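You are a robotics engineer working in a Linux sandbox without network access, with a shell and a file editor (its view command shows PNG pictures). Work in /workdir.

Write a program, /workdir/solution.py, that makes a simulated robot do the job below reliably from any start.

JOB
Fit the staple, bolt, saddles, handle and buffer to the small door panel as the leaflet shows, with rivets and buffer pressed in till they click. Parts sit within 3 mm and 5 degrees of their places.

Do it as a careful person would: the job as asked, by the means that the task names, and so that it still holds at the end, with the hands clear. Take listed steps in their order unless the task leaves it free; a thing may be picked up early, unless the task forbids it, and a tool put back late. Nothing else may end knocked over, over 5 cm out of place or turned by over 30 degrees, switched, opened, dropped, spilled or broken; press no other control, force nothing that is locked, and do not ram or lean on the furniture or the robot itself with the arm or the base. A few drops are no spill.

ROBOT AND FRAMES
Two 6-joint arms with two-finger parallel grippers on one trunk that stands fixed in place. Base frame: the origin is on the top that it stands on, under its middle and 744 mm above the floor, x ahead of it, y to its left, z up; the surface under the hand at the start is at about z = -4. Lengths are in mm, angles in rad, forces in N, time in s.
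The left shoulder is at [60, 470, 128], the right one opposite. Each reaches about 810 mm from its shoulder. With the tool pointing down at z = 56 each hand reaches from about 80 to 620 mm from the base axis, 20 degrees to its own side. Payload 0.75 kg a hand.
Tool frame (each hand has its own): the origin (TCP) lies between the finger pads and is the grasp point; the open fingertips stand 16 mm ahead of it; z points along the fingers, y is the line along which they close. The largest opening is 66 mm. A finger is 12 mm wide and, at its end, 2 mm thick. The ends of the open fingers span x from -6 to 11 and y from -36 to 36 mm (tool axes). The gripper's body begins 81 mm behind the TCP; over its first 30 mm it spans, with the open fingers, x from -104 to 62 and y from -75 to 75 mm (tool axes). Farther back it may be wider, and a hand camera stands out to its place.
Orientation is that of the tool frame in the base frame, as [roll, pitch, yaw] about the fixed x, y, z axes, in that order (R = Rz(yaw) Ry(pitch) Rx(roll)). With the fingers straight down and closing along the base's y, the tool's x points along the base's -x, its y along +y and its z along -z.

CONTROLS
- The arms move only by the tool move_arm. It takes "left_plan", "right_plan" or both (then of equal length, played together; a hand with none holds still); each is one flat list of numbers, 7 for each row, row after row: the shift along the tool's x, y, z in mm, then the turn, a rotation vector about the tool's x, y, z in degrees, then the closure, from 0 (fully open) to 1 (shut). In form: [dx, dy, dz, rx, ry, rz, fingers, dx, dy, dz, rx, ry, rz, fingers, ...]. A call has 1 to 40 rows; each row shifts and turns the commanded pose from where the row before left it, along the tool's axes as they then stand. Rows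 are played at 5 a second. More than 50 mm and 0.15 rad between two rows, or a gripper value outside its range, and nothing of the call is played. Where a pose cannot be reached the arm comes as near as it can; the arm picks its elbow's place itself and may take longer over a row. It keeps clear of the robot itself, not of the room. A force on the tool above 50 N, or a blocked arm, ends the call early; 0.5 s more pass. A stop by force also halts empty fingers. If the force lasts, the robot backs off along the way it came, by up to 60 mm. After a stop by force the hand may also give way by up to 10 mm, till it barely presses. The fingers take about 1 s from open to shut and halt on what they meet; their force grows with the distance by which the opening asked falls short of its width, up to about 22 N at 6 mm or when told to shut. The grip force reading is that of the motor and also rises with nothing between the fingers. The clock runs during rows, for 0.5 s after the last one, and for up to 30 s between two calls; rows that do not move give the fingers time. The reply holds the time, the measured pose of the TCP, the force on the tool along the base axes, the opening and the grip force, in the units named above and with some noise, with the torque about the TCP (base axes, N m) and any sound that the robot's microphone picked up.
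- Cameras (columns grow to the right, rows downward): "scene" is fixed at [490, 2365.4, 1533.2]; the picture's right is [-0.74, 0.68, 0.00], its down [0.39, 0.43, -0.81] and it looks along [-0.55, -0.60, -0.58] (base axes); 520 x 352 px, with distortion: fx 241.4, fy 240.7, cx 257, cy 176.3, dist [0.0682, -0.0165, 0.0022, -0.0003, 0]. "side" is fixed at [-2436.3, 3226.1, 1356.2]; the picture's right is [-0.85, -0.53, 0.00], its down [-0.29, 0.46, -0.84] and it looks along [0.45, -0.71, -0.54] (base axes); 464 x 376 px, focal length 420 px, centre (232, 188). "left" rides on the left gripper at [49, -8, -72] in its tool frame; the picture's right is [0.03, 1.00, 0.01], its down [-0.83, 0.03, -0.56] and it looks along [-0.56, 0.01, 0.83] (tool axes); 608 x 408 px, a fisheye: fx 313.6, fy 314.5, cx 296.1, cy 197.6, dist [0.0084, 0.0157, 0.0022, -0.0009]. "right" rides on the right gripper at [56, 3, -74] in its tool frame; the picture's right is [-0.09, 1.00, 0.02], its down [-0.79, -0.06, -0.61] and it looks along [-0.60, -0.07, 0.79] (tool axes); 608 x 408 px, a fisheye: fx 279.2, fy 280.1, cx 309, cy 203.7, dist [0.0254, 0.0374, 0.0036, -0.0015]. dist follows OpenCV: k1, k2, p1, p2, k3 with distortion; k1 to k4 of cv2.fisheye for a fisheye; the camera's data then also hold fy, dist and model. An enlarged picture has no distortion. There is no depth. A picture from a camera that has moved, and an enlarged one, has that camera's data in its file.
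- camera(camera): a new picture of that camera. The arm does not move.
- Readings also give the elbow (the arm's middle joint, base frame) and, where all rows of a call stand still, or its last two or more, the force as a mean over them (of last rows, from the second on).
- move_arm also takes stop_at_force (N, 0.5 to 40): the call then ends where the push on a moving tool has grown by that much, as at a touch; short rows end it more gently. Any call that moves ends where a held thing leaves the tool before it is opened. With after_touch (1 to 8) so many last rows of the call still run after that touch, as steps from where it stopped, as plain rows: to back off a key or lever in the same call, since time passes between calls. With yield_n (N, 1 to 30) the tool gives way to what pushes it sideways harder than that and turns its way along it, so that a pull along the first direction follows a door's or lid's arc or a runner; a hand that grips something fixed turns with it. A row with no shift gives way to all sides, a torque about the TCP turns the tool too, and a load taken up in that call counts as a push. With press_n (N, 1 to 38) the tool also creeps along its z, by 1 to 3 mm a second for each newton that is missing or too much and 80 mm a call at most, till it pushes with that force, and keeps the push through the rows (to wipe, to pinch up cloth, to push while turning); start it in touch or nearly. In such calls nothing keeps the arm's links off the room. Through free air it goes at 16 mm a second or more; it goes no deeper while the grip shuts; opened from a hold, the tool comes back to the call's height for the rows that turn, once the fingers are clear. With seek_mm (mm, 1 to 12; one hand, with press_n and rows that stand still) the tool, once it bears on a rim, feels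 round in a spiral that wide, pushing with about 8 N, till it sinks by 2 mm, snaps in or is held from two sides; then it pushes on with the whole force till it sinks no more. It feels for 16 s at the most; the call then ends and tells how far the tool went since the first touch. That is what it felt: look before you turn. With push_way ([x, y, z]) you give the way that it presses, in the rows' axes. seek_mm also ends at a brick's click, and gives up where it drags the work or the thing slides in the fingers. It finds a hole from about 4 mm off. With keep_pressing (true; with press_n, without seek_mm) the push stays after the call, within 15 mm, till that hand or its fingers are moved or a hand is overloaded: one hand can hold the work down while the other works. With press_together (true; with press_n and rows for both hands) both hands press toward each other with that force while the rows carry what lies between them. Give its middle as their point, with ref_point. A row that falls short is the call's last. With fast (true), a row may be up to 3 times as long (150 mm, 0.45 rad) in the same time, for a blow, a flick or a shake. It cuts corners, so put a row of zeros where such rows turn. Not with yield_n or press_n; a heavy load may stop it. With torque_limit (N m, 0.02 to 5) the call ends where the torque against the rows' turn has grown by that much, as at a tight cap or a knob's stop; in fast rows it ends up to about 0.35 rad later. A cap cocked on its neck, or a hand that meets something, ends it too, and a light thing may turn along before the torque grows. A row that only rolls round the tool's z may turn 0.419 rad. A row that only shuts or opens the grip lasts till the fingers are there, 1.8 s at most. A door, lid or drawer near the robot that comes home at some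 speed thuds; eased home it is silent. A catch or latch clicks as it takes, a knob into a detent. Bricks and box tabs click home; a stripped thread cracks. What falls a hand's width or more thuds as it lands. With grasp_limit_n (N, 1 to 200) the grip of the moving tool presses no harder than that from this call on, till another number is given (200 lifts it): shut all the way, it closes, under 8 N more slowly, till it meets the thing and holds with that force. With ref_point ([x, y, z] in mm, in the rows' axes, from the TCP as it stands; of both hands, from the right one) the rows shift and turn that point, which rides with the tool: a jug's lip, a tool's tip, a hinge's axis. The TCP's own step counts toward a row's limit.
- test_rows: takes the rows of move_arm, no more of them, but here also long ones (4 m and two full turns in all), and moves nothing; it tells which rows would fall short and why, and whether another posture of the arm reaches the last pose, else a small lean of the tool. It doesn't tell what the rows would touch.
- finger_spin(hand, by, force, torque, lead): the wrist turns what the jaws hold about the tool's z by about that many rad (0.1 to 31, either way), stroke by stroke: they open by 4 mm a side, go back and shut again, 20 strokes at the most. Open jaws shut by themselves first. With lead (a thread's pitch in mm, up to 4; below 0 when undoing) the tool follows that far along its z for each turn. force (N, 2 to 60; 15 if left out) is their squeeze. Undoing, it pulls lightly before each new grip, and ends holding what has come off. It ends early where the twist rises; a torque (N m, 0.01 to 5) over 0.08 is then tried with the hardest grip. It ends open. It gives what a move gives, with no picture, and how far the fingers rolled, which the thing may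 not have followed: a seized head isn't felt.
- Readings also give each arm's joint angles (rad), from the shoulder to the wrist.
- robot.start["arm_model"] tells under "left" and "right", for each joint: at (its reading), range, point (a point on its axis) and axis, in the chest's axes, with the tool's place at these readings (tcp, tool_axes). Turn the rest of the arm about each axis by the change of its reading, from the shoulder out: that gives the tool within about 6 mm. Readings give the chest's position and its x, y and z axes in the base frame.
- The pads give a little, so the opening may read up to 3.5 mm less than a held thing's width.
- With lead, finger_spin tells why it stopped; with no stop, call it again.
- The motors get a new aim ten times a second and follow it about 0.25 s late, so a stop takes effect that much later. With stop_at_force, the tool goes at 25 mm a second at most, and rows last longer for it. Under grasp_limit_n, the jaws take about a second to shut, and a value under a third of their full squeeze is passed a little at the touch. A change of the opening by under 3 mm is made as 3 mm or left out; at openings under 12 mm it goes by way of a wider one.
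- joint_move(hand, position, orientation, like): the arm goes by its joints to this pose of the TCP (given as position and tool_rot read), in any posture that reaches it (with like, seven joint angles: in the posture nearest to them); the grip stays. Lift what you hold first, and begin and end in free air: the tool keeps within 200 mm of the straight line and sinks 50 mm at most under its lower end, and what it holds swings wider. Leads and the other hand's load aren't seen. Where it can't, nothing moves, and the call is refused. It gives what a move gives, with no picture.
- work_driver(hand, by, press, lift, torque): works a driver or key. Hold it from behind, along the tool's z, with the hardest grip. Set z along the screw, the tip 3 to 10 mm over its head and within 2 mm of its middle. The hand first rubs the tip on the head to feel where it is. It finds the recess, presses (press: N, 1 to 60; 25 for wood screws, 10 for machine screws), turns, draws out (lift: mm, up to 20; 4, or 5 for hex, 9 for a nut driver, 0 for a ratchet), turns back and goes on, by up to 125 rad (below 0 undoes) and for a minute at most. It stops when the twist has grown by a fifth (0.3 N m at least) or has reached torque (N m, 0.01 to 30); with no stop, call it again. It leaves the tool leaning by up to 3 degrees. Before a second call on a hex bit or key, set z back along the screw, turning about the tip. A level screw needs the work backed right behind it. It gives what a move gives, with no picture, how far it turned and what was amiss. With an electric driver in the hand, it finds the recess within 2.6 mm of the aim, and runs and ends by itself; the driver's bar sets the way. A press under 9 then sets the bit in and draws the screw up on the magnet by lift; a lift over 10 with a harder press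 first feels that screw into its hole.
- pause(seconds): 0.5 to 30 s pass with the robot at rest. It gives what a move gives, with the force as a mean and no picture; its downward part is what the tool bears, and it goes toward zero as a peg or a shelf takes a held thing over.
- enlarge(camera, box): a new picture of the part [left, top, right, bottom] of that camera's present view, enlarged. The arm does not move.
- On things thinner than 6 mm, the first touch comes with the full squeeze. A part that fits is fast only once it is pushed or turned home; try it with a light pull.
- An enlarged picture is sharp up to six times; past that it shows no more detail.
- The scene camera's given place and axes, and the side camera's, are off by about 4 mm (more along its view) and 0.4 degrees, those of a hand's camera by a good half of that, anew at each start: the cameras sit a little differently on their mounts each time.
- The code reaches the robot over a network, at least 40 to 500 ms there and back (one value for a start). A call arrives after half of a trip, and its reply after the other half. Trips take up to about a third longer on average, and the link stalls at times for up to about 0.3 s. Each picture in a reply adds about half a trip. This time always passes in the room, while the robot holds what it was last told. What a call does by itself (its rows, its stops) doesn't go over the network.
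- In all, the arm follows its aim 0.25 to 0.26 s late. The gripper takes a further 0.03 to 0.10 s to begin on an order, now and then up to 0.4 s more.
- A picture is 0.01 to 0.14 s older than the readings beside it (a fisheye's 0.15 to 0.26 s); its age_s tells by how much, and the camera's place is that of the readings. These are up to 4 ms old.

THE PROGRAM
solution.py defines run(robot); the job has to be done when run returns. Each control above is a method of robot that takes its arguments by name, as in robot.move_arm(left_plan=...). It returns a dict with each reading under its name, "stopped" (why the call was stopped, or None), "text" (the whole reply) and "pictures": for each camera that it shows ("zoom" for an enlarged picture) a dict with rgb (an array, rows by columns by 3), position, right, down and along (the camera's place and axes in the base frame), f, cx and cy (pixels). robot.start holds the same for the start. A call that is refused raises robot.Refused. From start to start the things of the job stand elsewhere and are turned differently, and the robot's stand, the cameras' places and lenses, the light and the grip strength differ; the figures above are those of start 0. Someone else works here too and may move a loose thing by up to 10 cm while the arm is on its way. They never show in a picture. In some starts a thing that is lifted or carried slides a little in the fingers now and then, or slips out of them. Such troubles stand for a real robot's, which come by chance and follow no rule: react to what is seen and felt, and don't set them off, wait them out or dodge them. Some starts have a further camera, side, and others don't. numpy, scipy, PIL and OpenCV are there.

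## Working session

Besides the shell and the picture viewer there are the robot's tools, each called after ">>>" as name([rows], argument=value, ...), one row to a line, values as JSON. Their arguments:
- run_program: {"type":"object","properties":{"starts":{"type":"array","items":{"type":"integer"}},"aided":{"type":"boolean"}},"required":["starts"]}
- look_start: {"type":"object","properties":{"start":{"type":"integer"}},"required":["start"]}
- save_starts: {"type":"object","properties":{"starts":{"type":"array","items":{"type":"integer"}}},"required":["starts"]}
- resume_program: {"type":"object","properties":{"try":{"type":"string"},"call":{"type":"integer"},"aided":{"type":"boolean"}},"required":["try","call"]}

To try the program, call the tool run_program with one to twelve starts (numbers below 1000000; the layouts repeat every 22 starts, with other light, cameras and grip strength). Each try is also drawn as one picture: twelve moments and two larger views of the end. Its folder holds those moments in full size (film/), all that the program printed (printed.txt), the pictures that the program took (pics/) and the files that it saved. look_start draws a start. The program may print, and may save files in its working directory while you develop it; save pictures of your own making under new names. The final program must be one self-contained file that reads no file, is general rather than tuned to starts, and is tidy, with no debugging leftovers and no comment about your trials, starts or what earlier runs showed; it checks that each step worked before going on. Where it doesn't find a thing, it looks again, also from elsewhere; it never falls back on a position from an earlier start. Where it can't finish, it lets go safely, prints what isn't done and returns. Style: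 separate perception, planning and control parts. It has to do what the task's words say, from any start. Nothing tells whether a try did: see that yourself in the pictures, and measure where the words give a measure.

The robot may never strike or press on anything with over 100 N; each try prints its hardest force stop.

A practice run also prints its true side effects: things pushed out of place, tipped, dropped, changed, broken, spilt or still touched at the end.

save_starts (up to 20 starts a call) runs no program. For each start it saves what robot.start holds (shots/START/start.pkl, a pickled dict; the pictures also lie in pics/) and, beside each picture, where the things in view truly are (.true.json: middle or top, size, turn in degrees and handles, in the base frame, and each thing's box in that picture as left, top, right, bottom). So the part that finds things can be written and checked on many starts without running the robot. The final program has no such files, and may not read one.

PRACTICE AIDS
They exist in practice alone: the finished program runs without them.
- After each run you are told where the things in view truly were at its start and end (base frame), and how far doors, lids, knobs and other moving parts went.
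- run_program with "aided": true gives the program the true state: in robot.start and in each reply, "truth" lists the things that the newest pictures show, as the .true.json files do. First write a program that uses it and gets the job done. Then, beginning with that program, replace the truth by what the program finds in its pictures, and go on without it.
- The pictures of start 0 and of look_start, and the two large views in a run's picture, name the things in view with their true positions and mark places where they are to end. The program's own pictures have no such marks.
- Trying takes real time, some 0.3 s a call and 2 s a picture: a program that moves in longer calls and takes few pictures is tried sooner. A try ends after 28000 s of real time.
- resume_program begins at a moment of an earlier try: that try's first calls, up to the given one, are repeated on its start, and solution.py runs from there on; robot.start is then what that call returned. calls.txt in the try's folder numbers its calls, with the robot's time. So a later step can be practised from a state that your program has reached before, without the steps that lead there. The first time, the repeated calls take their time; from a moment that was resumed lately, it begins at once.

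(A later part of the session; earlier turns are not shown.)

View /tmp/m.png

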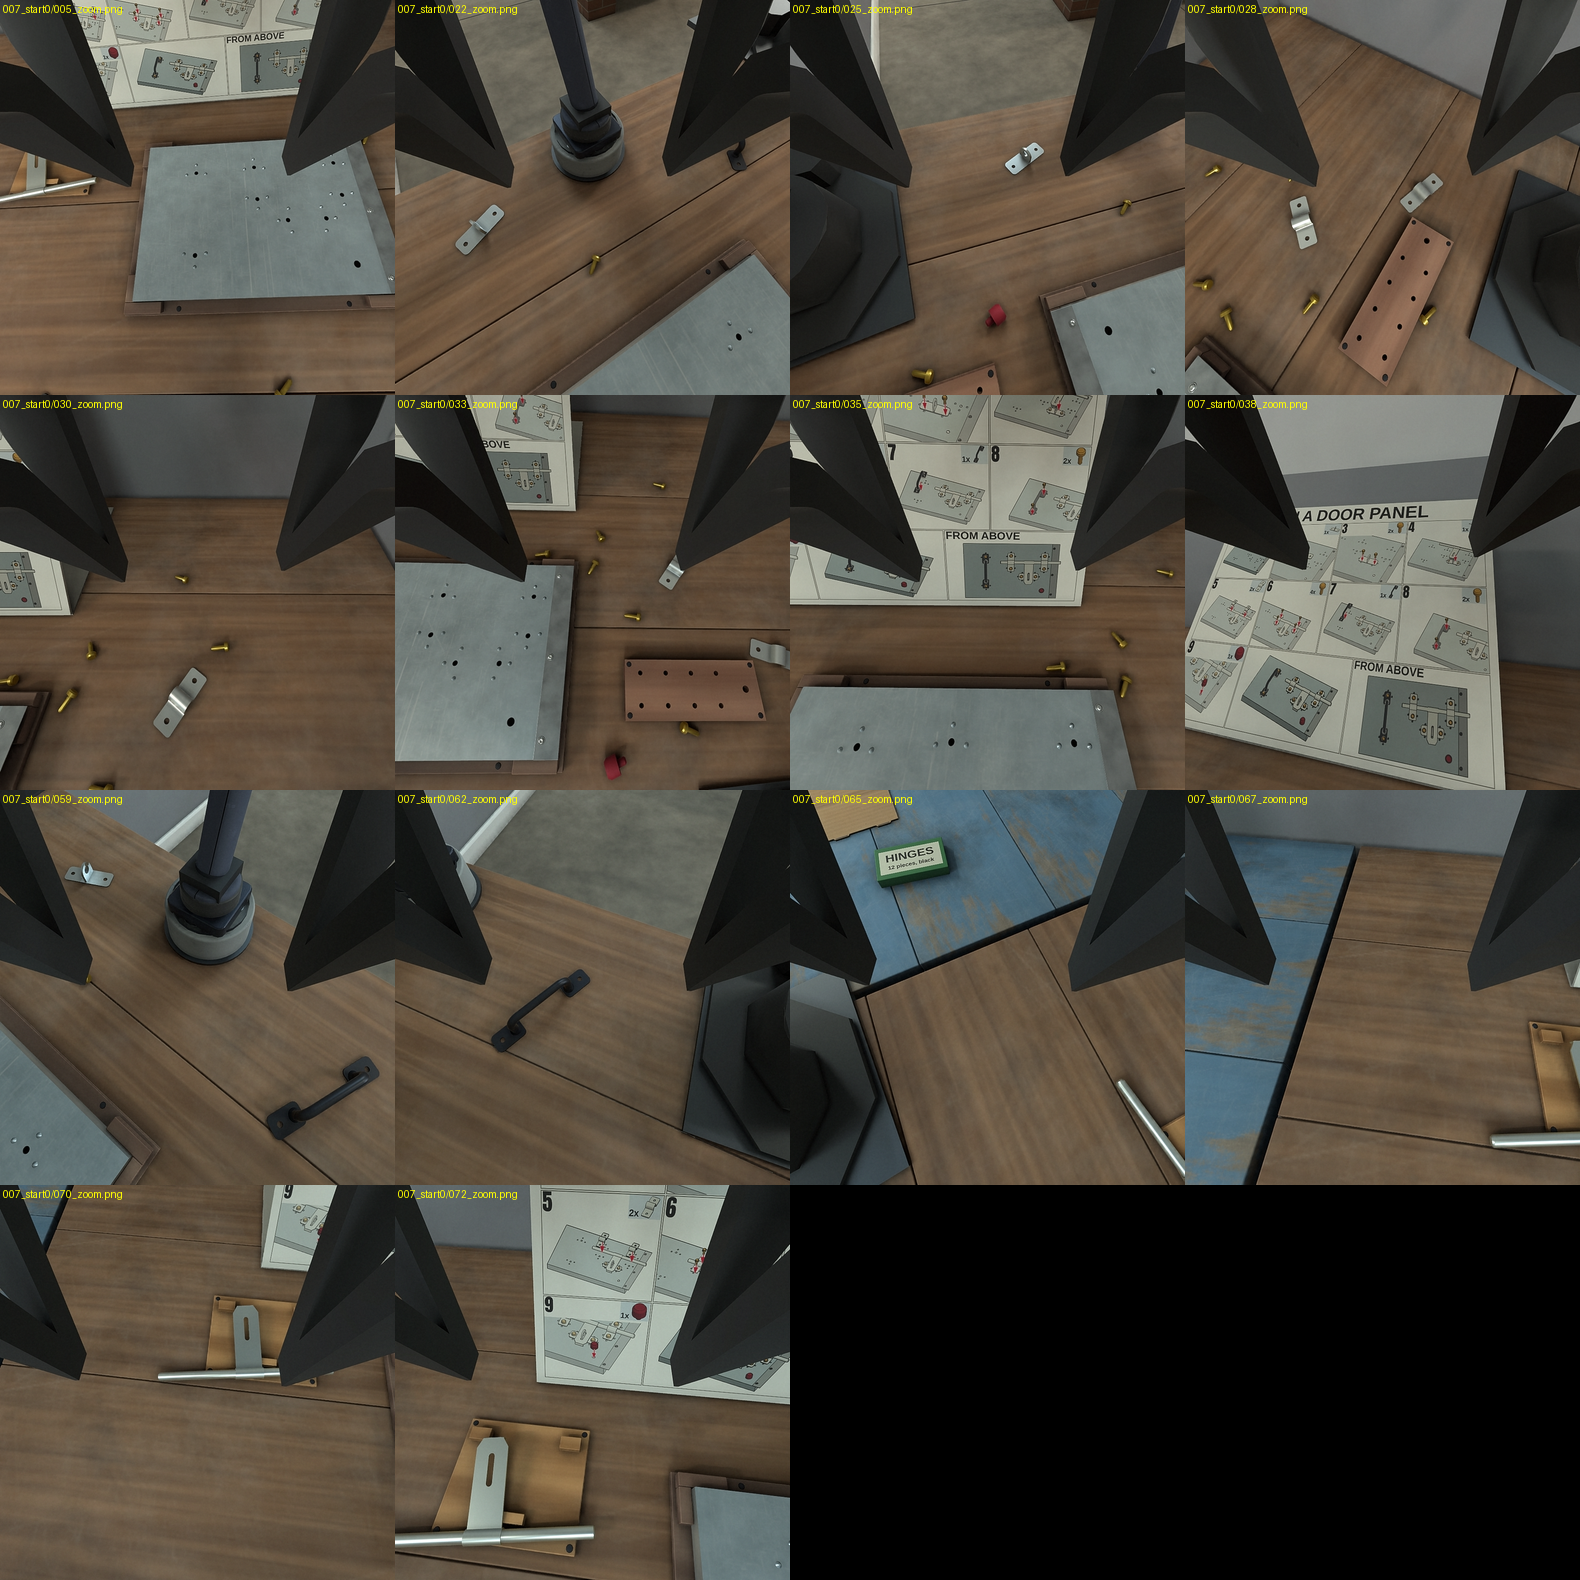

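>>> run_program(starts=[1,2,3,4,5,6,7,8,9,10,11], aided=true)

```text
start 1: the program ran to its end; ended at 120 s after 58 calls; force stops 0; side effects: none; picture: runs/008_start1/film.png
truly, at the start (base frame, mm): wide-footed staple middle [396.0, -223.0, 7.0], turned -134.0 degrees; heavy hasp bolt middle [365.0, 413.0, 3.0], turned 111.0 degrees; bolt saddle middle [411.0, -444.0, 1.0], turned 8.0 degrees; bolt saddle middle [139.0, -220.0, 1.0], turned -161.0 degrees; pull handle middle [460.0, 192.0, 13.0], turned -10.0 degrees; brass rivet middle [551.0, -364.0, -1.0], turned 98.0 degrees; brass rivet middle [152.0, -348.0, -1.0], turned -116.0 degrees; brass rivet middle [474.0, 58.0, -1.0], turned 105.0 degrees; brass rivet middle [485.0, -30.0, -1.0], turned -21.0 degrees; brass rivet middle [481.0, -198.0, -1.0], turned -27.0 degrees; brass rivet middle [422.0, -290.0, -1.0], turned 102.0 degrees; brass rivet middle [191.0, -145.0, -1.0], turned 63.0 degrees; brass rivet middle [503.0, -360.0, -1.0], turned -32.0 degrees; rubber buffer middle [238.0, -203.0, 4.0], turned 166.0 degrees
truly, at the end (base frame, mm): wide-footed staple middle [396.0, -223.0, 7.0], turned -134.0 degrees; heavy hasp bolt middle [365.0, 413.0, 3.0], turned 111.0 degrees; bolt saddle middle [411.0, -444.0, 1.0], turned 8.0 degrees; bolt saddle middle [139.0, -220.0, 1.0], turned -161.0 degrees; pull handle middle [460.0, 192.0, 13.0], turned -10.0 degrees; brass rivet middle [551.0, -364.0, -1.0], turned 98.0 degrees; brass rivet middle [152.0, -348.0, -1.0], turned -116.0 degrees; brass rivet middle [474.0, 58.0, -1.0], turned 105.0 degrees; brass rivet middle [485.0, -30.0, -1.0], turned -21.0 degrees; brass rivet middle [481.0, -198.0, -1.0], turned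 -27.0 degrees; brass rivet middle [422.0, -290.0, -1.0], turned 102.0 degrees; brass rivet middle [191.0, -145.0, -1.0], turned 63.0 degrees; brass rivet middle [503.0, -360.0, -1.0], turned -32.0 degrees; rubber buffer middle [238.0, -203.0, 4.0], turned 166.0 degrees; hinge carton middle [151.0, 757.0, 3.0], turned -3.0 degrees
right True 9 [370.96   6.82  27.83 -86.21  98.  ]
right True 9 [369.98   8.65  26.69 -84.74  98.37]
right True 9 [371.18   9.77  25.01 -84.7   98.16]
right True 9 [371.25   9.74  25.14 -84.7   98.17]
right True 9 [371.26   9.32  26.44 -84.64  98.1 ]
right True 7 [371.35   9.34  26.3  -84.63  98.02]
[-0.   -0.85 -0.75 -1.64 -0.87 -0.97 -0.   -0.    0.   -0.69  1.09 -0.17 -0.65 -0.12  0.73 -0.34 -0.27  0.05 -0.04]
left True 8 [350.76  20.29  25.1  -82.64  97.99]
left True 8 [351.33  19.92  24.82 -82.72  98.01]
left True 8 [351.72  19.75  24.84 -82.77  98.  ]
left True 8 [351.65  19.82  24.98 -82.76  97.98]
left True 9 [351.88  19.94  25.37 -82.79  97.98]
left True 7 [351.96  19.89  25.33 -82.8   97.94]
[-1.75 -0.25  0.02  0.65  0.49 -0.68  1.28 -0.28  0.3   0.08  0.12  0.06  0.96  0.23 -0.59  0.83  0.56  0.19 -0.14]
time 81.81695532798767 77.16695523262024

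start 2: the program ran to its end; ended at 110 s after 58 calls; force stops 0; side effects: none; picture: runs/008_start2/film.png
truly, at the start (base frame, mm): wide-footed staple middle [261.0, -213.0, 4.0], turned -6.0 degrees; heavy hasp bolt middle [513.0, 385.0, -3.0], turned 126.0 degrees; bolt saddle middle [140.0, -362.0, -2.0], turned -101.0 degrees; bolt saddle middle [78.0, -145.0, -2.0], turned -140.0 degrees; pull handle middle [124.0, 228.0, 9.0], turned -92.0 degrees; brass rivet middle [456.0, -153.0, -5.0], turned -88.0 degrees; brass rivet middle [136.0, -286.0, -5.0], turned -173.0 degrees; brass rivet middle [408.0, -212.0, -5.0], turned 32.0 degrees; brass rivet middle [528.0, -280.0, -5.0], turned 28.0 degrees; brass rivet middle [446.0, 17.0, -5.0], turned 126.0 degrees; brass rivet middle [199.0, -416.0, -5.0], turned 176.0 degrees; brass rivet middle [359.0, -259.0, -5.0], turned -11.0 degrees; brass rivet middle [534.0, -320.0, -5.0], turned 31.0 degrees; rubber buffer middle [425.0, -302.0, 0.0], turned -69.0 degrees; hinge carton middle [174.0, 723.0, 1.0], turned 173.0 degrees
truly, at the end (base frame, mm): wide-footed staple middle [261.0, -213.0, 4.0], turned -6.0 degrees; heavy hasp bolt middle [513.0, 385.0, -3.0], turned 126.0 degrees; bolt saddle middle [140.0, -362.0, -2.0], turned -101.0 degrees; bolt saddle middle [78.0, -145.0, -2.0], turned -140.0 degrees; pull handle middle [124.0, 228.0, 9.0], turned -92.0 degrees; brass rivet middle [456.0, -153.0, -5.0], turned -88.0 degrees; brass rivet middle [136.0, -286.0, -5.0], turned -173.0 degrees; brass rivet middle [408.0, -212.0, -5.0], turned 32.0 degrees; brass rivet middle [528.0, -280.0, -5.0], turned 28.0 degrees; brass rivet middle [446.0, 17.0, -5.0], turned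 126.0 degrees; brass rivet middle [199.0, -416.0, -5.0], turned 176.0 degrees; brass rivet middle [359.0, -259.0, -5.0], turned -11.0 degrees; brass rivet middle [534.0, -320.0, -5.0], turned 31.0 degrees; hinge carton middle [174.0, 723.0, 1.0], turned 173.0 degrees
right True 9 [325.1  -20.97  19.4  -86.47  93.98]
right True 9 [325.06 -22.76  20.08 -86.47  94.01]
right True 9 [325.22 -22.35  19.32 -86.47  94.01]
right True 7 [325.28 -22.48  19.47 -86.5   93.99]
right True 9 [325.44 -22.53  19.42 -86.48  93.98]
right True 7 [325.37 -22.65  19.49 -86.47  93.98]
[ 0.   -0.59 -0.05  0.2  -0.21 -1.71  0.    0.   -0.    0.04  0.69  0.31 -0.49  0.58 -0.72  0.99  0.3   0.22 -0.08]
left True 8 [323.89 -24.3   19.09 -86.44  93.95]
left True 7 [324.47 -24.32  19.21 -86.51  93.94]
left True 8 [324.95 -24.33  19.72 -86.57  93.96]
left True 8 [325.03 -24.39  19.65 -86.58  93.98]
left True 9 [324.98 -24.39  19.69 -86.58  93.98]
left True 7 [324.98 -24.36  19.67 -86.58  94.  ]
[-1.61 -0.51  0.5   0.93  0.05 -0.47  0.4   0.41 -0.06 -0.42  0.27  0.23  0.4  -0.04 -0.75  0.57  0.36  0.05 -0.08]
time 79.87396478652954 74.69540333747864

start 3: the program ran to its end; ended at 116 s after 58 calls; force stops 0; side effects: none; picture: runs/008_start3/film.png
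truly, at the start (base frame, mm): wide-footed staple middle [329.0, -250.0, 6.0], turned -10.0 degrees; heavy hasp bolt middle [409.0, 311.0, 7.0], turned -75.0 degrees; bolt saddle middle [420.0, 37.0, 0.0], turned 142.0 degrees; bolt saddle middle [436.0, -359.0, 0.0], turned 151.0 degrees; pull handle middle [251.0, 272.0, 11.0], turned 37.0 degrees; brass rivet middle [385.0, -227.0, -3.0], turned -76.0 degrees; brass rivet middle [397.0, -285.0, -3.0], turned -158.0 degrees; brass rivet middle [299.0, -392.0, -3.0], turned 133.0 degrees; brass rivet middle [307.0, -350.0, -3.0], turned -96.0 degrees; brass rivet middle [315.0, -521.0, -3.0], turned -173.0 degrees; brass rivet middle [350.0, -413.0, -3.0], turned -110.0 degrees; hinge carton middle [273.0, 738.0, 16.0], turned -16.0 degrees
truly, at the end (base frame, mm): wide-footed staple middle [329.0, -250.0, 6.0], turned -10.0 degrees; heavy hasp bolt middle [409.0, 311.0, 7.0], turned -75.0 degrees; bolt saddle middle [420.0, 37.0, 0.0], turned 142.0 degrees; bolt saddle middle [436.0, -359.0, 0.0], turned 151.0 degrees; pull handle middle [251.0, 272.0, 11.0], turned 37.0 degrees; brass rivet middle [70.0, -159.0, -3.0], turned -79.0 degrees; brass rivet middle [385.0, -227.0, -3.0], turned -76.0 degrees; brass rivet middle [299.0, -392.0, -3.0], turned 133.0 degrees; brass rivet middle [307.0, -350.0, -3.0], turned -96.0 degrees; brass rivet middle [315.0, -521.0, -3.0], turned -173.0 degrees; brass rivet middle [350.0, -413.0, -3.0], turned -110.0 degrees; rubber buffer middle [27.0, -322.0, 2.0], turned 60.0 degrees; hinge carton middle [273.0, 738.0, 16.0], turned -16.0 degrees
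right True 9 [308.82 -26.7   22.14 -96.55  93.08]
right True 9 [308.26 -26.28  19.57 -96.61  93.02]
right True 9 [307.7  -27.32  20.89 -96.66  93.28]
right True 9 [307.81 -27.26  20.84 -96.7   93.03]
right True 9 [307.89 -27.56  20.9  -96.7   92.98]
right True 8 [307.86 -27.7   20.88 -96.7   92.86]
[ 0.   -0.64  0.4  -0.73 -0.52  0.21  0.    0.    0.   -0.55  0.35 -0.77 -0.34  0.22  0.27  0.11  0.1   0.01 -0.33]
FAIL stopped in row 8 (right hand): the arm was blocked (upper arm on something outside); the commanded pose is now the measured one [] [ 1.31 -0.47  1.97 -0.05  1.67 -1.59]
left True 8 [303.36 -23.09  20.23 -96.19  92.87]
left True 7 [301.14 -22.12  21.01 -95.89  92.86]
left True 9 [300.23 -21.62  21.27 -95.77  92.87]
left True 9 [300.22 -21.62  21.11 -95.77  92.83]
left True 9 [300.08 -21.69  20.88 -95.75  92.85]
left True 7 [300.12 -21.77  20.84 -95.75  92.86]
[ 1.    0.05 -0.11 -1.05  0.33  0.28  0.16 -0.64  0.01  0.35  0.31 -0.28  0.05  0.08 -0.56 -1.07 -0.47 -0.65 -0.19]
time 79.82120394706726 75.05633425712585

start 4: the program ran to its end; ended at 103 s after 58 calls; force stops 0; side effects: none; picture: runs/008_start4/film.png
truly, at the start (base frame, mm): wide-footed staple middle [274.0, -403.0, 3.0], turned -160.0 degrees; heavy hasp bolt middle [73.0, 206.0, -4.0], turned -67.0 degrees; bolt saddle middle [403.0, -237.0, -3.0], turned -52.0 degrees; pull handle middle [291.0, 266.0, 8.0], turned -11.0 degrees; brass rivet middle [203.0, -170.0, -6.0], turned -86.0 degrees; brass rivet middle [238.0, -315.0, -6.0], turned 94.0 degrees; brass rivet middle [217.0, -98.0, -5.0], turned -43.0 degrees; brass rivet middle [501.0, -314.0, -6.0], turned -65.0 degrees; brass rivet middle [424.0, -156.0, -5.0], turned -144.0 degrees; brass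 rivet middle [386.0, -193.0, -5.0], turned 110.0 degrees; brass rivet middle [485.0, 137.0, -5.0], turned -73.0 degrees; brass rivet middle [167.0, -122.0, -5.0], turned 177.0 degrees; rubber buffer middle [504.0, -203.0, -1.0], turned -10.0 degrees; hinge carton middle [206.0, 775.0, -1.0], turned -6.0 degrees
truly, at the end (base frame, mm): wide-footed staple middle [274.0, -403.0, 3.0], turned -160.0 degrees; bolt saddle middle [403.0, -237.0, -3.0], turned -52.0 degrees; pull handle middle [291.0, 266.0, 8.0], turned -11.0 degrees; brass rivet middle [203.0, -170.0, -6.0], turned -86.0 degrees; brass rivet middle [238.0, -315.0, -6.0], turned 94.0 degrees; brass rivet middle [217.0, -98.0, -5.0], turned -43.0 degrees; brass rivet middle [501.0, -314.0, -6.0], turned -65.0 degrees; brass rivet middle [386.0, -193.0, -5.0], turned 110.0 degrees; brass rivet middle [485.0, 137.0, -5.0], turned -73.0 degrees; brass rivet middle [167.0, -122.0, -5.0], turned 177.0 degrees; hinge carton middle [206.0, 775.0, -1.0], turned -6.0 degrees
right True 7 [361.99  32.41  20.97 -86.22  94.64]
right True 8 [360.95  31.29  17.64 -86.13  94.76]
right True 9 [360.98  31.4   17.96 -86.01  94.72]
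right True 5 [360.89  30.95  18.52 -85.98  94.59]
right True 6 [360.96  30.67  18.98 -85.91  94.57]
right True 8 [360.98  30.63  18.94 -85.9   94.54]
[ 0.   -0.92  0.25  0.23  0.05  1.21 -0.    0.    0.    0.02  0.76 -1.25 -1.22  0.12  0.19  0.07  0.21  0.21  0.03]
FAIL stopped in row 8 (right hand): the arm was blocked (upper arm on something outside); the commanded pose is now the measured one [] [ 1.31 -0.46  1.97 -0.11  1.64 -1.63]
left True 8 [365.59  28.36  18.1  -86.35  94.52]
left True 8 [365.86  27.24  17.75 -86.38  94.61]
left True 9 [365.78  27.64  18.33 -86.37  94.63]
left True 9 [365.74  27.62  18.45 -86.37  94.59]
left True 9 [365.89  27.74  18.62 -86.39  94.59]
left True 7 [365.84  27.8   18.56 -86.39  94.55]
[-0.15 -0.34  0.88  0.26 -0.59  0.36 -0.21  0.09  0.12  0.44 -0.38 -1.02  0.2  -0.27 -0.48 -0.14 -0.05 -0.09 -0.03]
time 78.32335162162781 72.72165203094482

start 5: the program ran to its end; ended at 93 s after 58 calls; force stops 0; side effects: none; picture: runs/008_start5/film.png
truly, at the start (base frame, mm): wide-footed staple middle [366.0, -347.0, 10.0], turned -113.0 degrees; heavy hasp bolt middle [427.0, 297.0, 10.0], turned -167.0 degrees; bolt saddle middle [80.0, -108.0, 4.0], turned 12.0 degrees; bolt saddle middle [515.0, -228.0, 4.0], turned -169.0 degrees; pull handle middle [112.0, 145.0, 15.0], turned -151.0 degrees; brass rivet middle [173.0, -101.0, 2.0], turned 79.0 degrees; brass rivet middle [459.0, -273.0, 2.0], turned 14.0 degrees; brass rivet middle [235.0, -278.0, 2.0], turned -32.0 degrees; brass rivet middle [481.0, -22.0, 2.0], turned 115.0 degrees; brass rivet middle [142.0, -257.0, 2.0], turned 27.0 degrees; brass rivet middle [522.0, -302.0, 2.0], turned -153.0 degrees; brass rivet middle [368.0, -227.0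, 2.0], turned -62.0 degrees; brass rivet middle [422.0, -275.0, 2.0], turned -14.0 degrees; rubber buffer middle [404.0, -223.0, 6.0], turned -135.0 degrees; hinge carton middle [226.0, 730.0, 6.0], turned -8.0 degrees; small door panel middle [328.0, -23.0, 17.0], turned -88.0 degrees
truly, at the end (base frame, mm): wide-footed staple middle [366.0, -347.0, 10.0], turned -113.0 degrees; heavy hasp bolt middle [427.0, 297.0, 10.0], turned -167.0 degrees; bolt saddle middle [515.0, -228.0, 4.0], turned -169.0 degrees; pull handle middle [112.0, 145.0, 15.0], turned -151.0 degrees; brass rivet middle [173.0, -101.0, 2.0], turned 79.0 degrees; brass rivet middle [459.0, -273.0, 2.0], turned 14.0 degrees; brass rivet middle [235.0, -278.0, 2.0], turned -32.0 degrees; brass rivet middle [481.0, -22.0, 2.0], turned 115.0 degrees; brass rivet middle [142.0, -257.0, 2.0], turned 27.0 degrees; brass rivet middle [522.0, -302.0, 2.0], turned -153.0 degrees; brass rivet middle [368.0, -227.0, 2.0], turned -62.0 degrees; rubber buffer middle [404.0, -223.0, 6.0], turned -135.0 degrees; hinge carton middle [226.0, 730.0, 6.0], turned -8.0 degrees
right True 7 [346.76  -2.07  16.41 -85.47  94.13]
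right True 7 [348.62  -1.29  21.1  -85.73  93.95]
right True 9 [347.47  -3.41  24.43 -85.65  93.85]
right True 6 [347.53  -3.68  24.03 -85.8   93.99]
right True 8 [347.74  -3.24  23.22 -85.78  93.95]
right True 7 [347.6   -3.37  23.27 -85.8   94.01]
[ 0.   -0.01  0.54  2.33 -0.52  0.02  0.    0.   -0.    1.02 -0.07  1.27  0.68 -0.8  -0.44  0.34  0.12 -0.04 -0.19]
left True 8 [362.18 -14.66  24.58 -87.4   93.97]
left True 7 [362.51 -14.77  24.7  -87.45  93.94]
left True 9 [364.12 -15.78  24.07 -87.65  93.92]
left True 9 [364.29 -16.18  23.73 -87.68  94.03]
left True 9 [364.05 -15.85  23.8  -87.64  94.05]
left True 7 [364.36 -15.97  23.9  -87.68  94.  ]
[-0.62  0.41  1.04  0.03 -0.55  0.05 -0.52  0.95 -0.2   0.79 -1.3  -0.03 -0.6   0.59 -0.26  0.71  0.33 -0.35  0.09]
time 69.95411396026611 65.57854390144348

start 6: the program ran to its end; ended at 102 s after 58 calls; force stops 0; side effects: none; picture: runs/008_start6/film.png
truly, at the start (base frame, mm): wide-footed staple middle [455.0, -334.0, 3.0], turned -131.0 degrees; heavy hasp bolt middle [302.0, 460.0, -4.0], turned -159.0 degrees; bolt saddle middle [33.0, -259.0, -3.0], turned 173.0 degrees; bolt saddle middle [137.0, -249.0, -3.0], turned 69.0 degrees; pull handle middle [226.0, 273.0, 8.0], turned 38.0 degrees; brass rivet middle [352.0, -280.0, -6.0], turned 115.0 degrees; brass rivet middle [179.0, -360.0, -6.0], turned 57.0 degrees; brass rivet middle [396.0, -216.0, -6.0], turned -76.0 degrees; brass rivet middle [296.0, -204.0, -6.0], turned -11.0 degrees; brass rivet middle [506.0, -382.0, -6.0], turned -105.0 degrees; brass rivet middle [408.0, -297.0, -6.0], turned 100.0 degrees; brass rivet middle [103.0, -134.0, -6.0], turned -11.0 degrees; brass rivet middle [414.0, -412.0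, -6.0], turned 127.0 degrees; rubber buffer middle [357.0, -243.0, -1.0], turned -118.0 degrees; small door panel middle [266.0, -11.0, 10.0], turned -88.0 degrees; door leaflet middle [531.0, 5.0, 124.0], turned -89.0 degrees
truly, at the end (base frame, mm): wide-footed staple middle [455.0, -334.0, 3.0], turned -131.0 degrees; heavy hasp bolt middle [302.0, 460.0, -4.0], turned -159.0 degrees; bolt saddle middle [137.0, -249.0, -3.0], turned 69.0 degrees; pull handle middle [226.0, 273.0, 8.0], turned 38.0 degrees; brass rivet middle [352.0, -280.0, -6.0], turned 115.0 degrees; brass rivet middle [179.0, -360.0, -6.0], turned 57.0 degrees; brass rivet middle [396.0, -216.0, -6.0], turned -76.0 degrees; brass rivet middle [296.0, -204.0, -6.0], turned -11.0 degrees; brass rivet middle [506.0, -382.0, -6.0], turned -105.0 degrees; brass rivet middle [103.0, -134.0, -6.0], turned -11.0 degrees; brass rivet middle [414.0, -412.0, -6.0], turned 127.0 degrees; rubber buffer middle [357.0, -243.0, -1.0], turned -118.0 degrees; hinge carton middle [163.0, 742.0, -2.0], turned -8.0 degrees
right True 8 [285.4    2.9   21.43 -86.28  97.72]
right True 9 [283.99   1.79  20.05 -86.4   98.47]
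right True 9 [284.67   2.6   18.08 -86.56  98.31]
right True 9 [284.7    2.06  18.43 -86.57  98.12]
right True 9 [284.71   1.98  18.84 -86.52  98.08]
right True 7 [284.59   1.82  19.04 -86.51  98.18]
[-0.   -0.32 -0.23  1.6   0.49  0.86  0.    0.   -0.    0.45  0.27 -0.73 -0.71 -0.16  0.34  0.67  0.39  0.2   0.08]
left True 8 [292.06  -5.59  20.14 -87.36  98.18]
left True 8 [294.66  -5.56  19.61 -87.7   98.25]
left True 9 [295.22  -6.12  19.08 -87.76  98.21]
left True 8 [295.27  -6.18  19.1  -87.76  98.22]
left True 7 [295.41  -6.16  19.22 -87.78  98.22]
left True 8 [295.33  -6.11  19.28 -87.77  98.15]
[-1.41 -0.54 -0.04  0.66  0.48  0.5  -0.16  0.95 -0.07  0.09  0.52  0.94 -0.22  1.23  0.29  0.28  0.07 -0.1   0.29]
time 82.2982017993927 76.72279238700867

start 7: the program ran to its end; ended at 119 s after 58 calls; force stops 0; side effects: none; picture: runs/008_start7/film.png
truly, at the start (base frame, mm): wide-footed staple middle [440.0, -276.0, 7.0], turned -71.0 degrees; heavy hasp bolt middle [412.0, 294.0, 3.0], turned 118.0 degrees; bolt saddle middle [169.0, -296.0, 1.0], turned 79.0 degrees; bolt saddle middle [537.0, -371.0, 1.0], turned -119.0 degrees; pull handle middle [183.0, 222.0, 12.0], turned 1.0 degrees; brass rivet middle [184.0, -176.0, -1.0], turned -14.0 degrees; brass rivet middle [325.0, -405.0, -1.0], turned 39.0 degrees; brass rivet middle [439.0, -358.0, -1.0], turned -80.0 degrees; brass rivet middle [349.0, -453.0, -1.0], turned 143.0 degrees; brass rivet middle [414.0, -221.0, -1.0], turned -48.0 degrees; brass rivet middle [469.0, -76.0, -1.0], turned 82.0 degrees; brass rivet middle [139.0, -132.0, -1.0], turned 161.0 degrees; brass rivet middle [122.0, -329.0, -1.0], turned 15.0 degrees; rubber buffer middle [224.0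, -434.0, 3.0], turned 126.0 degrees; hinge carton middle [180.0, 727.0, 4.0], turned -6.0 degrees
truly, at the end (base frame, mm): heavy hasp bolt middle [412.0, 294.0, 3.0], turned 118.0 degrees; bolt saddle middle [169.0, -296.0, 1.0], turned 79.0 degrees; bolt saddle middle [537.0, -371.0, 1.0], turned -119.0 degrees; pull handle middle [183.0, 222.0, 12.0], turned 1.0 degrees; brass rivet middle [184.0, -176.0, -1.0], turned -14.0 degrees; brass rivet middle [325.0, -405.0, -1.0], turned 39.0 degrees; brass rivet middle [439.0, -358.0, -1.0], turned -80.0 degrees; brass rivet middle [349.0, -453.0, -1.0], turned 143.0 degrees; brass rivet middle [414.0, -221.0, -1.0], turned -48.0 degrees; brass rivet middle [469.0, -76.0, -1.0], turned 82.0 degrees; brass rivet middle [139.0, -132.0, -1.0], turned 161.0 degrees; brass rivet middle [122.0, -329.0, -1.0], turned 15.0 degrees; rubber buffer middle [224.0, -434.0, 3.0], turned 126.0 degrees; hinge carton middle [180.0, 727.0, 4.0], turned -6.0 degrees
right True 8 [331.79  -8.13  17.91 -85.58  93.45]
right True 9 [332.56  -8.37  20.93 -84.92  92.88]
right True 9 [332.12  -9.09  22.35 -84.82  92.94]
right True 6 [332.1   -9.19  22.27 -84.8   92.94]
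right True 8 [332.06  -8.4   21.4  -84.87  93.04]
right True 7 [332.11  -8.43  21.35 -84.86  93.16]
[ 0.    0.1  -0.41  1.44 -0.24 -0.73 -0.    0.    0.    0.38  0.47  0.17  0.27 -0.51  0.8  -0.22 -0.22 -0.44 -0.23]
left True 9 [336.41 -15.31  22.31 -85.43  93.15]
left True 8 [339.27 -15.57  21.68 -85.79  93.18]
left True 9 [339.21 -15.42  21.96 -85.79  93.19]
left True 9 [338.97 -15.6   21.75 -85.76  93.19]
left True 9 [339.02 -15.71  21.72 -85.76  93.2 ]
left True 7 [339.02 -15.7   21.75 -85.76  93.22]
[-1.96 -0.27  0.51  0.92  0.12 -0.43  0.08  0.98 -0.12 -0.27 -0.03 -0.31 -0.14  0.54  1.5   0.25  0.3   0.21 -0.09]
time 81.563227891922 76.10295629501343

start 8: the program ran to its end; ended at 117 s after 58 calls; force stops 0; side effects: none; picture: runs/008_start8/film.png
truly, at the start (base frame, mm): wide-footed staple middle [161.0, -370.0, 13.0], turned -73.0 degrees; heavy hasp bolt middle [432.0, 306.0, 15.0], turned 94.0 degrees; bolt saddle middle [497.0, -339.0, 6.0], turned -128.0 degrees; bolt saddle middle [45.0, -169.0, 6.0], turned -136.0 degrees; pull handle middle [180.0, 282.0, 18.0], turned -120.0 degrees; brass rivet middle [491.0, -267.0, 3.0], turned -48.0 degrees; brass rivet middle [124.0, -75.0, 3.0], turned 175.0 degrees; brass rivet middle [406.0, -357.0, 3.0], turned 71.0 degrees; brass rivet middle [389.0, -312.0, 3.0], turned 88.0 degrees; brass rivet middle [406.0, -276.0, 3.0], turned -81.0 degrees; brass rivet middle [518.0, -133.0, 3.0], turned 6.0 degrees; brass rivet middle [450.0, -207.0, 3.0], turned -97.0 degrees; rubber buffer middle [196.0, -215.0, 8.0], turned 35.0 degrees
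truly, at the end (base frame, mm): wide-footed staple middle [161.0, -370.0, 13.0], turned -73.0 degrees; heavy hasp bolt middle [432.0, 306.0, 15.0], turned 94.0 degrees; bolt saddle middle [497.0, -339.0, 6.0], turned -128.0 degrees; pull handle middle [180.0, 282.0, 18.0], turned -120.0 degrees; brass rivet middle [491.0, -267.0, 3.0], turned -48.0 degrees; brass rivet middle [406.0, -357.0, 3.0], turned 71.0 degrees; brass rivet middle [389.0, -312.0, 3.0], turned 88.0 degrees; brass rivet middle [518.0, -133.0, 3.0], turned 6.0 degrees; brass rivet middle [450.0, -207.0, 3.0], turned -97.0 degrees; brass rivet middle [351.0, -216.0, 3.0], turned -108.0 degrees; rubber buffer middle [196.0, -215.0, 8.0], turned 35.0 degrees; hinge carton middle [162.0, 754.0, 7.0], turned -4.0 degrees
right True 7 [337.83  24.11  28.12 -83.77 106.76]
right True 6 [338.6   19.46  30.86 -83.45 105.28]
right True 9 [339.19  19.87  29.05 -83.64 105.18]
right True 5 [339.09  19.49  29.42 -83.61 105.13]
right True 7 [339.26  19.25  30.53 -83.46 105.13]
right True 7 [339.48  19.42  30.19 -83.47 105.11]
[-0.   -1.03 -0.12  0.32  1.83 -0.39 -0.   -0.    0.   -0.77  1.91 -0.28 -0.24  1.37  0.5   0.89  0.4  -1.32 -0.48]
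left True 8 [354.98  12.88  31.84 -84.83 105.2 ]
left True 7 [353.23  12.31  31.25 -84.62 105.24]
left True 7 [353.51  11.64  30.36 -84.65 105.2 ]
left True 7 [353.59  11.68  30.33 -84.66 105.24]
left True 8 [354.03  11.7   30.71 -84.71 105.2 ]
left True 7 [354.14  11.6   30.72 -84.72 105.26]
[ 2.7  -0.03 -0.8  -0.4  -0.69 -0.19 -1.32  0.51 -0.16  0.49  0.2   0.73 -0.13  0.65 -0.26 -1.2  -0.75  0.11 -0.6 ]
time 84.82541942596436 79.44853615760803

start 9: the program ran to its end; ended at 120 s after 58 calls; force stops 0; side effects: none; picture: runs/008_start9/film.png
truly, at the start (base frame, mm): wide-footed staple middle [368.0, -280.0, 9.0], turned -26.0 degrees; heavy hasp bolt middle [380.0, 296.0, 6.0], turned -1.0 degrees; bolt saddle middle [226.0, -506.0, 3.0], turned -177.0 degrees; bolt saddle middle [39.0, -288.0, 3.0], turned 149.0 degrees; pull handle middle [127.0, 245.0, 14.0], turned 156.0 degrees; brass rivet middle [234.0, -222.0, 0.0], turned -55.0 degrees; brass rivet middle [277.0, -225.0, 0.0], turned -47.0 degrees; brass rivet middle [398.0, -197.0, 0.0], turned -44.0 degrees; brass rivet middle [375.0, -141.0, 0.0], turned 157.0 degrees; brass rivet middle [356.0, -226.0, 1.0], turned 165.0 degrees; brass rivet middle [341.0, -489.0, 1.0], turned 27.0 degrees; brass rivet middle [204.0, -312.0, 1.0], turned 108.0 degrees; rubber buffer middle [249.0, -393.0, 5.0], turned -31.0 degrees; hinge carton middle [251.0, 730.0, 5.0], turned -17.0 degrees
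truly, at the end (base frame, mm): wide-footed staple middle [368.0, -280.0, 9.0], turned -26.0 degrees; heavy hasp bolt middle [380.0, 296.0, 6.0], turned -1.0 degrees; bolt saddle middle [226.0, -506.0, 3.0], turned -177.0 degrees; brass rivet middle [234.0, -222.0, 0.0], turned -55.0 degrees; brass rivet middle [277.0, -225.0, 0.0], turned -47.0 degrees; brass rivet middle [398.0, -197.0, 0.0], turned -44.0 degrees; brass rivet middle [375.0, -141.0, 0.0], turned 157.0 degrees; brass rivet middle [356.0, -226.0, 1.0], turned 165.0 degrees; brass rivet middle [341.0, -489.0, 1.0], turned 27.0 degrees; brass rivet middle [204.0, -312.0, 1.0], turned 108.0 degrees; rubber buffer middle [249.0, -393.0, 5.0], turned -31.0 degrees; hinge carton middle [251.0, 730.0, 5.0], turned -17.0 degrees
right True 8 [275.96 -25.33  23.31 -95.67  97.68]
right True 8 [276.5  -25.48  24.87 -95.69  97.45]
right True 8 [276.   -26.16  25.74 -95.7   97.52]
right True 5 [276.08 -26.32  25.98 -95.71  97.42]
right True 6 [276.28 -26.16  26.01 -95.67  97.42]
right True 6 [276.29 -26.22  25.89 -95.66  97.41]
[-0.   -0.32 -0.35  0.97 -0.87 -1.41  0.    0.    0.    0.23  0.45 -0.22  0.25  0.01 -0.58 -0.55 -0.48  0.5  -0.33]
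FAIL stopped in row 8 (right hand): the arm was blocked (upper arm on something outside); the commanded pose is now the measured one [] [ 1.31 -0.47  1.97 -0.14  1.69 -1.5 ]
left True 8 [277.35 -27.61  26.79 -95.87  97.4 ]
left True 8 [276.61 -27.34  26.07 -95.79  97.41]
left True 7 [277.36 -27.87  25.82 -95.87  97.37]
left True 8 [277.61 -27.94  25.69 -95.91  97.42]
left True 7 [277.81 -27.96  25.77 -95.93  97.41]
left True 7 [277.87 -28.    25.82 -95.95  97.46]
[-1.07 -0.05 -0.09 -0.14  0.23 -0.04  0.17  0.26  0.01  0.37 -0.37  0.15 -0.94  0.66 -1.21  0.05  0.04  0.47  0.08]
time 81.15706634521484 76.26471138000488

start 10: the program ran to its end; ended at 94 s after 58 calls; force stops 0; side effects: none; picture: runs/008_start10/film.png
truly, at the start (base frame, mm): wide-footed staple middle [97.0, -205.0, 3.0], turned 46.0 degrees; heavy hasp bolt middle [367.0, 419.0, -2.0], turned -125.0 degrees; bolt saddle middle [341.0, -416.0, -3.0], turned -13.0 degrees; bolt saddle middle [457.0, -242.0, -3.0], turned -172.0 degrees; pull handle middle [190.0, 397.0, 9.0], turned -17.0 degrees; brass rivet middle [382.0, -201.0, -5.0], turned -119.0 degrees; brass rivet middle [337.0, -227.0, -5.0], turned -169.0 degrees; brass rivet middle [187.0, -213.0, -6.0], turned -44.0 degrees; brass rivet middle [332.0, -173.0, -5.0], turned -89.0 degrees; brass rivet middle [321.0, -334.0, -5.0], turned 90.0 degrees; brass rivet middle [231.0, -153.0, -5.0], turned -97.0 degrees; brass rivet middle [267.0, -159.0, -6.0], turned -126.0 degrees; brass rivet middle [179.0, -337.0, -5.0], turned 66.0 degrees; rubber buffer middle [513.0, -310.0, -1.0], turned 5.0 degrees; door leaflet middle [549.0, 103.0, 118.0], turned -89.0 degrees
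truly, at the end (base frame, mm): wide-footed staple middle [97.0, -205.0, 3.0], turned 46.0 degrees; heavy hasp bolt middle [367.0, 419.0, -2.0], turned -125.0 degrees; bolt saddle middle [341.0, -416.0, -3.0], turned -13.0 degrees; bolt saddle middle [457.0, -242.0, -3.0], turned -172.0 degrees; pull handle middle [190.0, 397.0, 9.0], turned -17.0 degrees; brass rivet middle [382.0, -201.0, -5.0], turned -119.0 degrees; brass rivet middle [337.0, -227.0, -5.0], turned -169.0 degrees; brass rivet middle [187.0, -213.0, -6.0], turned -44.0 degrees; brass rivet middle [332.0, -173.0, -5.0], turned -89.0 degrees; brass rivet middle [321.0, -334.0, -5.0], turned 90.0 degrees; brass rivet middle [231.0, -153.0, -5.0], turned -97.0 degrees; brass rivet middle [267.0, -159.0, -6.0], turned -126.0 degrees; brass rivet middle [179.0, -337.0, -5.0], turned 66.0 degrees; rubber buffer middle [513.0, -310.0, -1.0], turned 5.0 degrees; hinge carton middle [107.0, 774.0, -1.0], turned -4.0 degrees; door leaflet middle [549.0, 103.0, 118.0], turned -89.0 degrees
right True 7 [292.35  35.5   14.95 -84.04  98.85]
right True 8 [294.74  33.96  18.84 -83.97  97.67]
right True 9 [294.52  33.23  19.31 -84.07  97.71]
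right True 6 [294.67  33.29  19.07 -84.15  97.63]
right True 8 [294.93  32.46  19.59 -84.09  97.37]
right True 8 [294.99  32.65  19.47 -84.09  97.59]
[-0.   -1.25  0.19 -0.33  0.39  0.3  -0.   -0.    0.   -0.6   1.2   0.55  0.45  0.54  0.34  0.8   0.41  0.74 -0.45]
FAIL stopped in row 8 (right hand): the arm was blocked (upper arm on something outside); the commanded pose is now the measured one [] [ 1.32 -0.47  1.97 -0.08  1.63 -1.58]
left True 9 [298.72  34.54  18.59 -84.26  97.61]
left True 7 [297.7   35.22  20.13 -84.14  97.71]
left True 9 [297.71  35.23  20.07 -84.14  97.74]
left True 9 [297.5   35.24  20.08 -84.11  97.83]
left True 9 [297.62  35.17  20.22 -84.12  97.81]
left True 7 [297.64  35.17  20.33 -84.13  97.8 ]
[ 3.08 -0.01 -0.98 -1.71 -0.3  -2.22 -0.73 -0.86 -0.27  0.65  0.34  0.01  0.07 -0.54 -0.66  0.31  0.26 -0.16 -0.05]
time 73.53547048568726 68.34524416923523

start 11: the program ran to its end; ended at 102 s after 58 calls; force stops 0; side effects: none; picture: runs/008_start11/film.png
truly, at the start (base frame, mm): wide-footed staple middle [90.0, -279.0, 7.0], turned -26.0 degrees; heavy hasp bolt middle [490.0, 271.0, 3.0], turned 81.0 degrees; bolt saddle middle [438.0, -288.0, 1.0], turned -133.0 degrees; bolt saddle middle [354.0, -426.0, 1.0], turned -98.0 degrees; pull handle middle [236.0, 328.0, 12.0], turned -112.0 degrees; brass rivet middle [351.0, -364.0, -2.0], turned -134.0 degrees; brass rivet middle [483.0, -177.0, -2.0], turned -77.0 degrees; brass rivet middle [497.0, -118.0, -2.0], turned 153.0 degrees; brass rivet middle [353.0, -226.0, -2.0], turned -27.0 degrees; brass rivet middle [189.0, 37.0, -2.0], turned 133.0 degrees; brass rivet middle [135.0, -11.0, -2.0], turned -29.0 degrees; brass rivet middle [549.0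, -312.0, -2.0], turned -29.0 degrees; brass rivet middle [383.0, -321.0, -2.0], turned -86.0 degrees; rubber buffer middle [159.0, -126.0, 3.0], turned -54.0 degrees; hinge carton middle [344.0, 723.0, 2.0], turned 164.0 degrees; brown mailer right inner wall middle [311.0, 854.0, -4.0], turned to 0.0 degrees (shut 90.0, open 0.0)
truly, at the end (base frame, mm): wide-footed staple middle [90.0, -279.0, 7.0], turned -26.0 degrees; heavy hasp bolt middle [490.0, 271.0, 3.0], turned 81.0 degrees; bolt saddle middle [438.0, -288.0, 1.0], turned -133.0 degrees; bolt saddle middle [354.0, -426.0, 1.0], turned -98.0 degrees; pull handle middle [236.0, 328.0, 12.0], turned -112.0 degrees; brass rivet middle [351.0, -364.0, -2.0], turned -134.0 degrees; brass rivet middle [483.0, -177.0, -2.0], turned -77.0 degrees; brass rivet middle [497.0, -118.0, -2.0], turned 153.0 degrees; brass rivet middle [353.0, -226.0, -2.0], turned -27.0 degrees; brass rivet middle [189.0, 37.0, -2.0], turned 133.0 degrees; brass rivet middle [135.0, -11.0, -2.0], turned -29.0 degrees; brass rivet middle [549.0, -312.0, -2.0], turned -29.0 degrees; rubber buffer middle [159.0, -126.0, 3.0], turned -54.0 degrees; hinge carton middle [344.0, 723.0, 2.0], turned 164.0 degrees; small door panel middle [336.0, -37.0, 13.0], turned -96.0 degrees
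truly, parts that move: brown mailer right inner wall turns from 90 (shut) to 0 (open) degrees: 0 at the start, 0 to 0 on the way, 0 at the end
right True 9 [359.15 -34.81  23.06 -96.73  95.92]
right True 9 [358.05 -34.95  23.36 -95.8   96.15]
right True 9 [358.39 -34.63  22.16 -95.92  96.11]
right True 9 [358.37 -34.9   22.25 -95.91  96.1 ]
right True 8 [358.46 -35.21  22.69 -95.89  96.07]
right True 8 [358.52 -35.13  22.6  -95.87  96.09]
[ 0.   -0.17  0.22  0.48  0.83 -0.67 -0.   -0.    0.   -0.11 -0.11 -0.13 -0.18  0.21  1.02 -0.1  -0.03  0.15  0.03]
FAIL stopped in row 8 (right hand): the arm was blocked (upper arm on something outside); the commanded pose is now the measured one [] [ 1.3  -0.47  1.97 -0.11  1.6  -1.55]
left True 8 [361.72 -40.48  23.54 -96.37  96.09]
left True 7 [363.5  -41.62  23.09 -96.58  96.16]
left True 8 [363.78 -41.9   22.96 -96.61  96.1 ]
left True 8 [363.7  -41.77  23.2  -96.6   96.01]
left True 8 [363.67 -41.73  23.19 -96.6   96.03]
left True 8 [363.49 -41.73  23.17 -96.58  96.02]
[-1.68 -0.23 -0.94  1.43  0.62 -0.78  0.11  0.95 -0.18 -0.56  0.56 -0.27 -0.03  0.74 -0.14  0.28  0.2  -0.3  -0.12]
time 74.7841408252716 70.08241534233093
```

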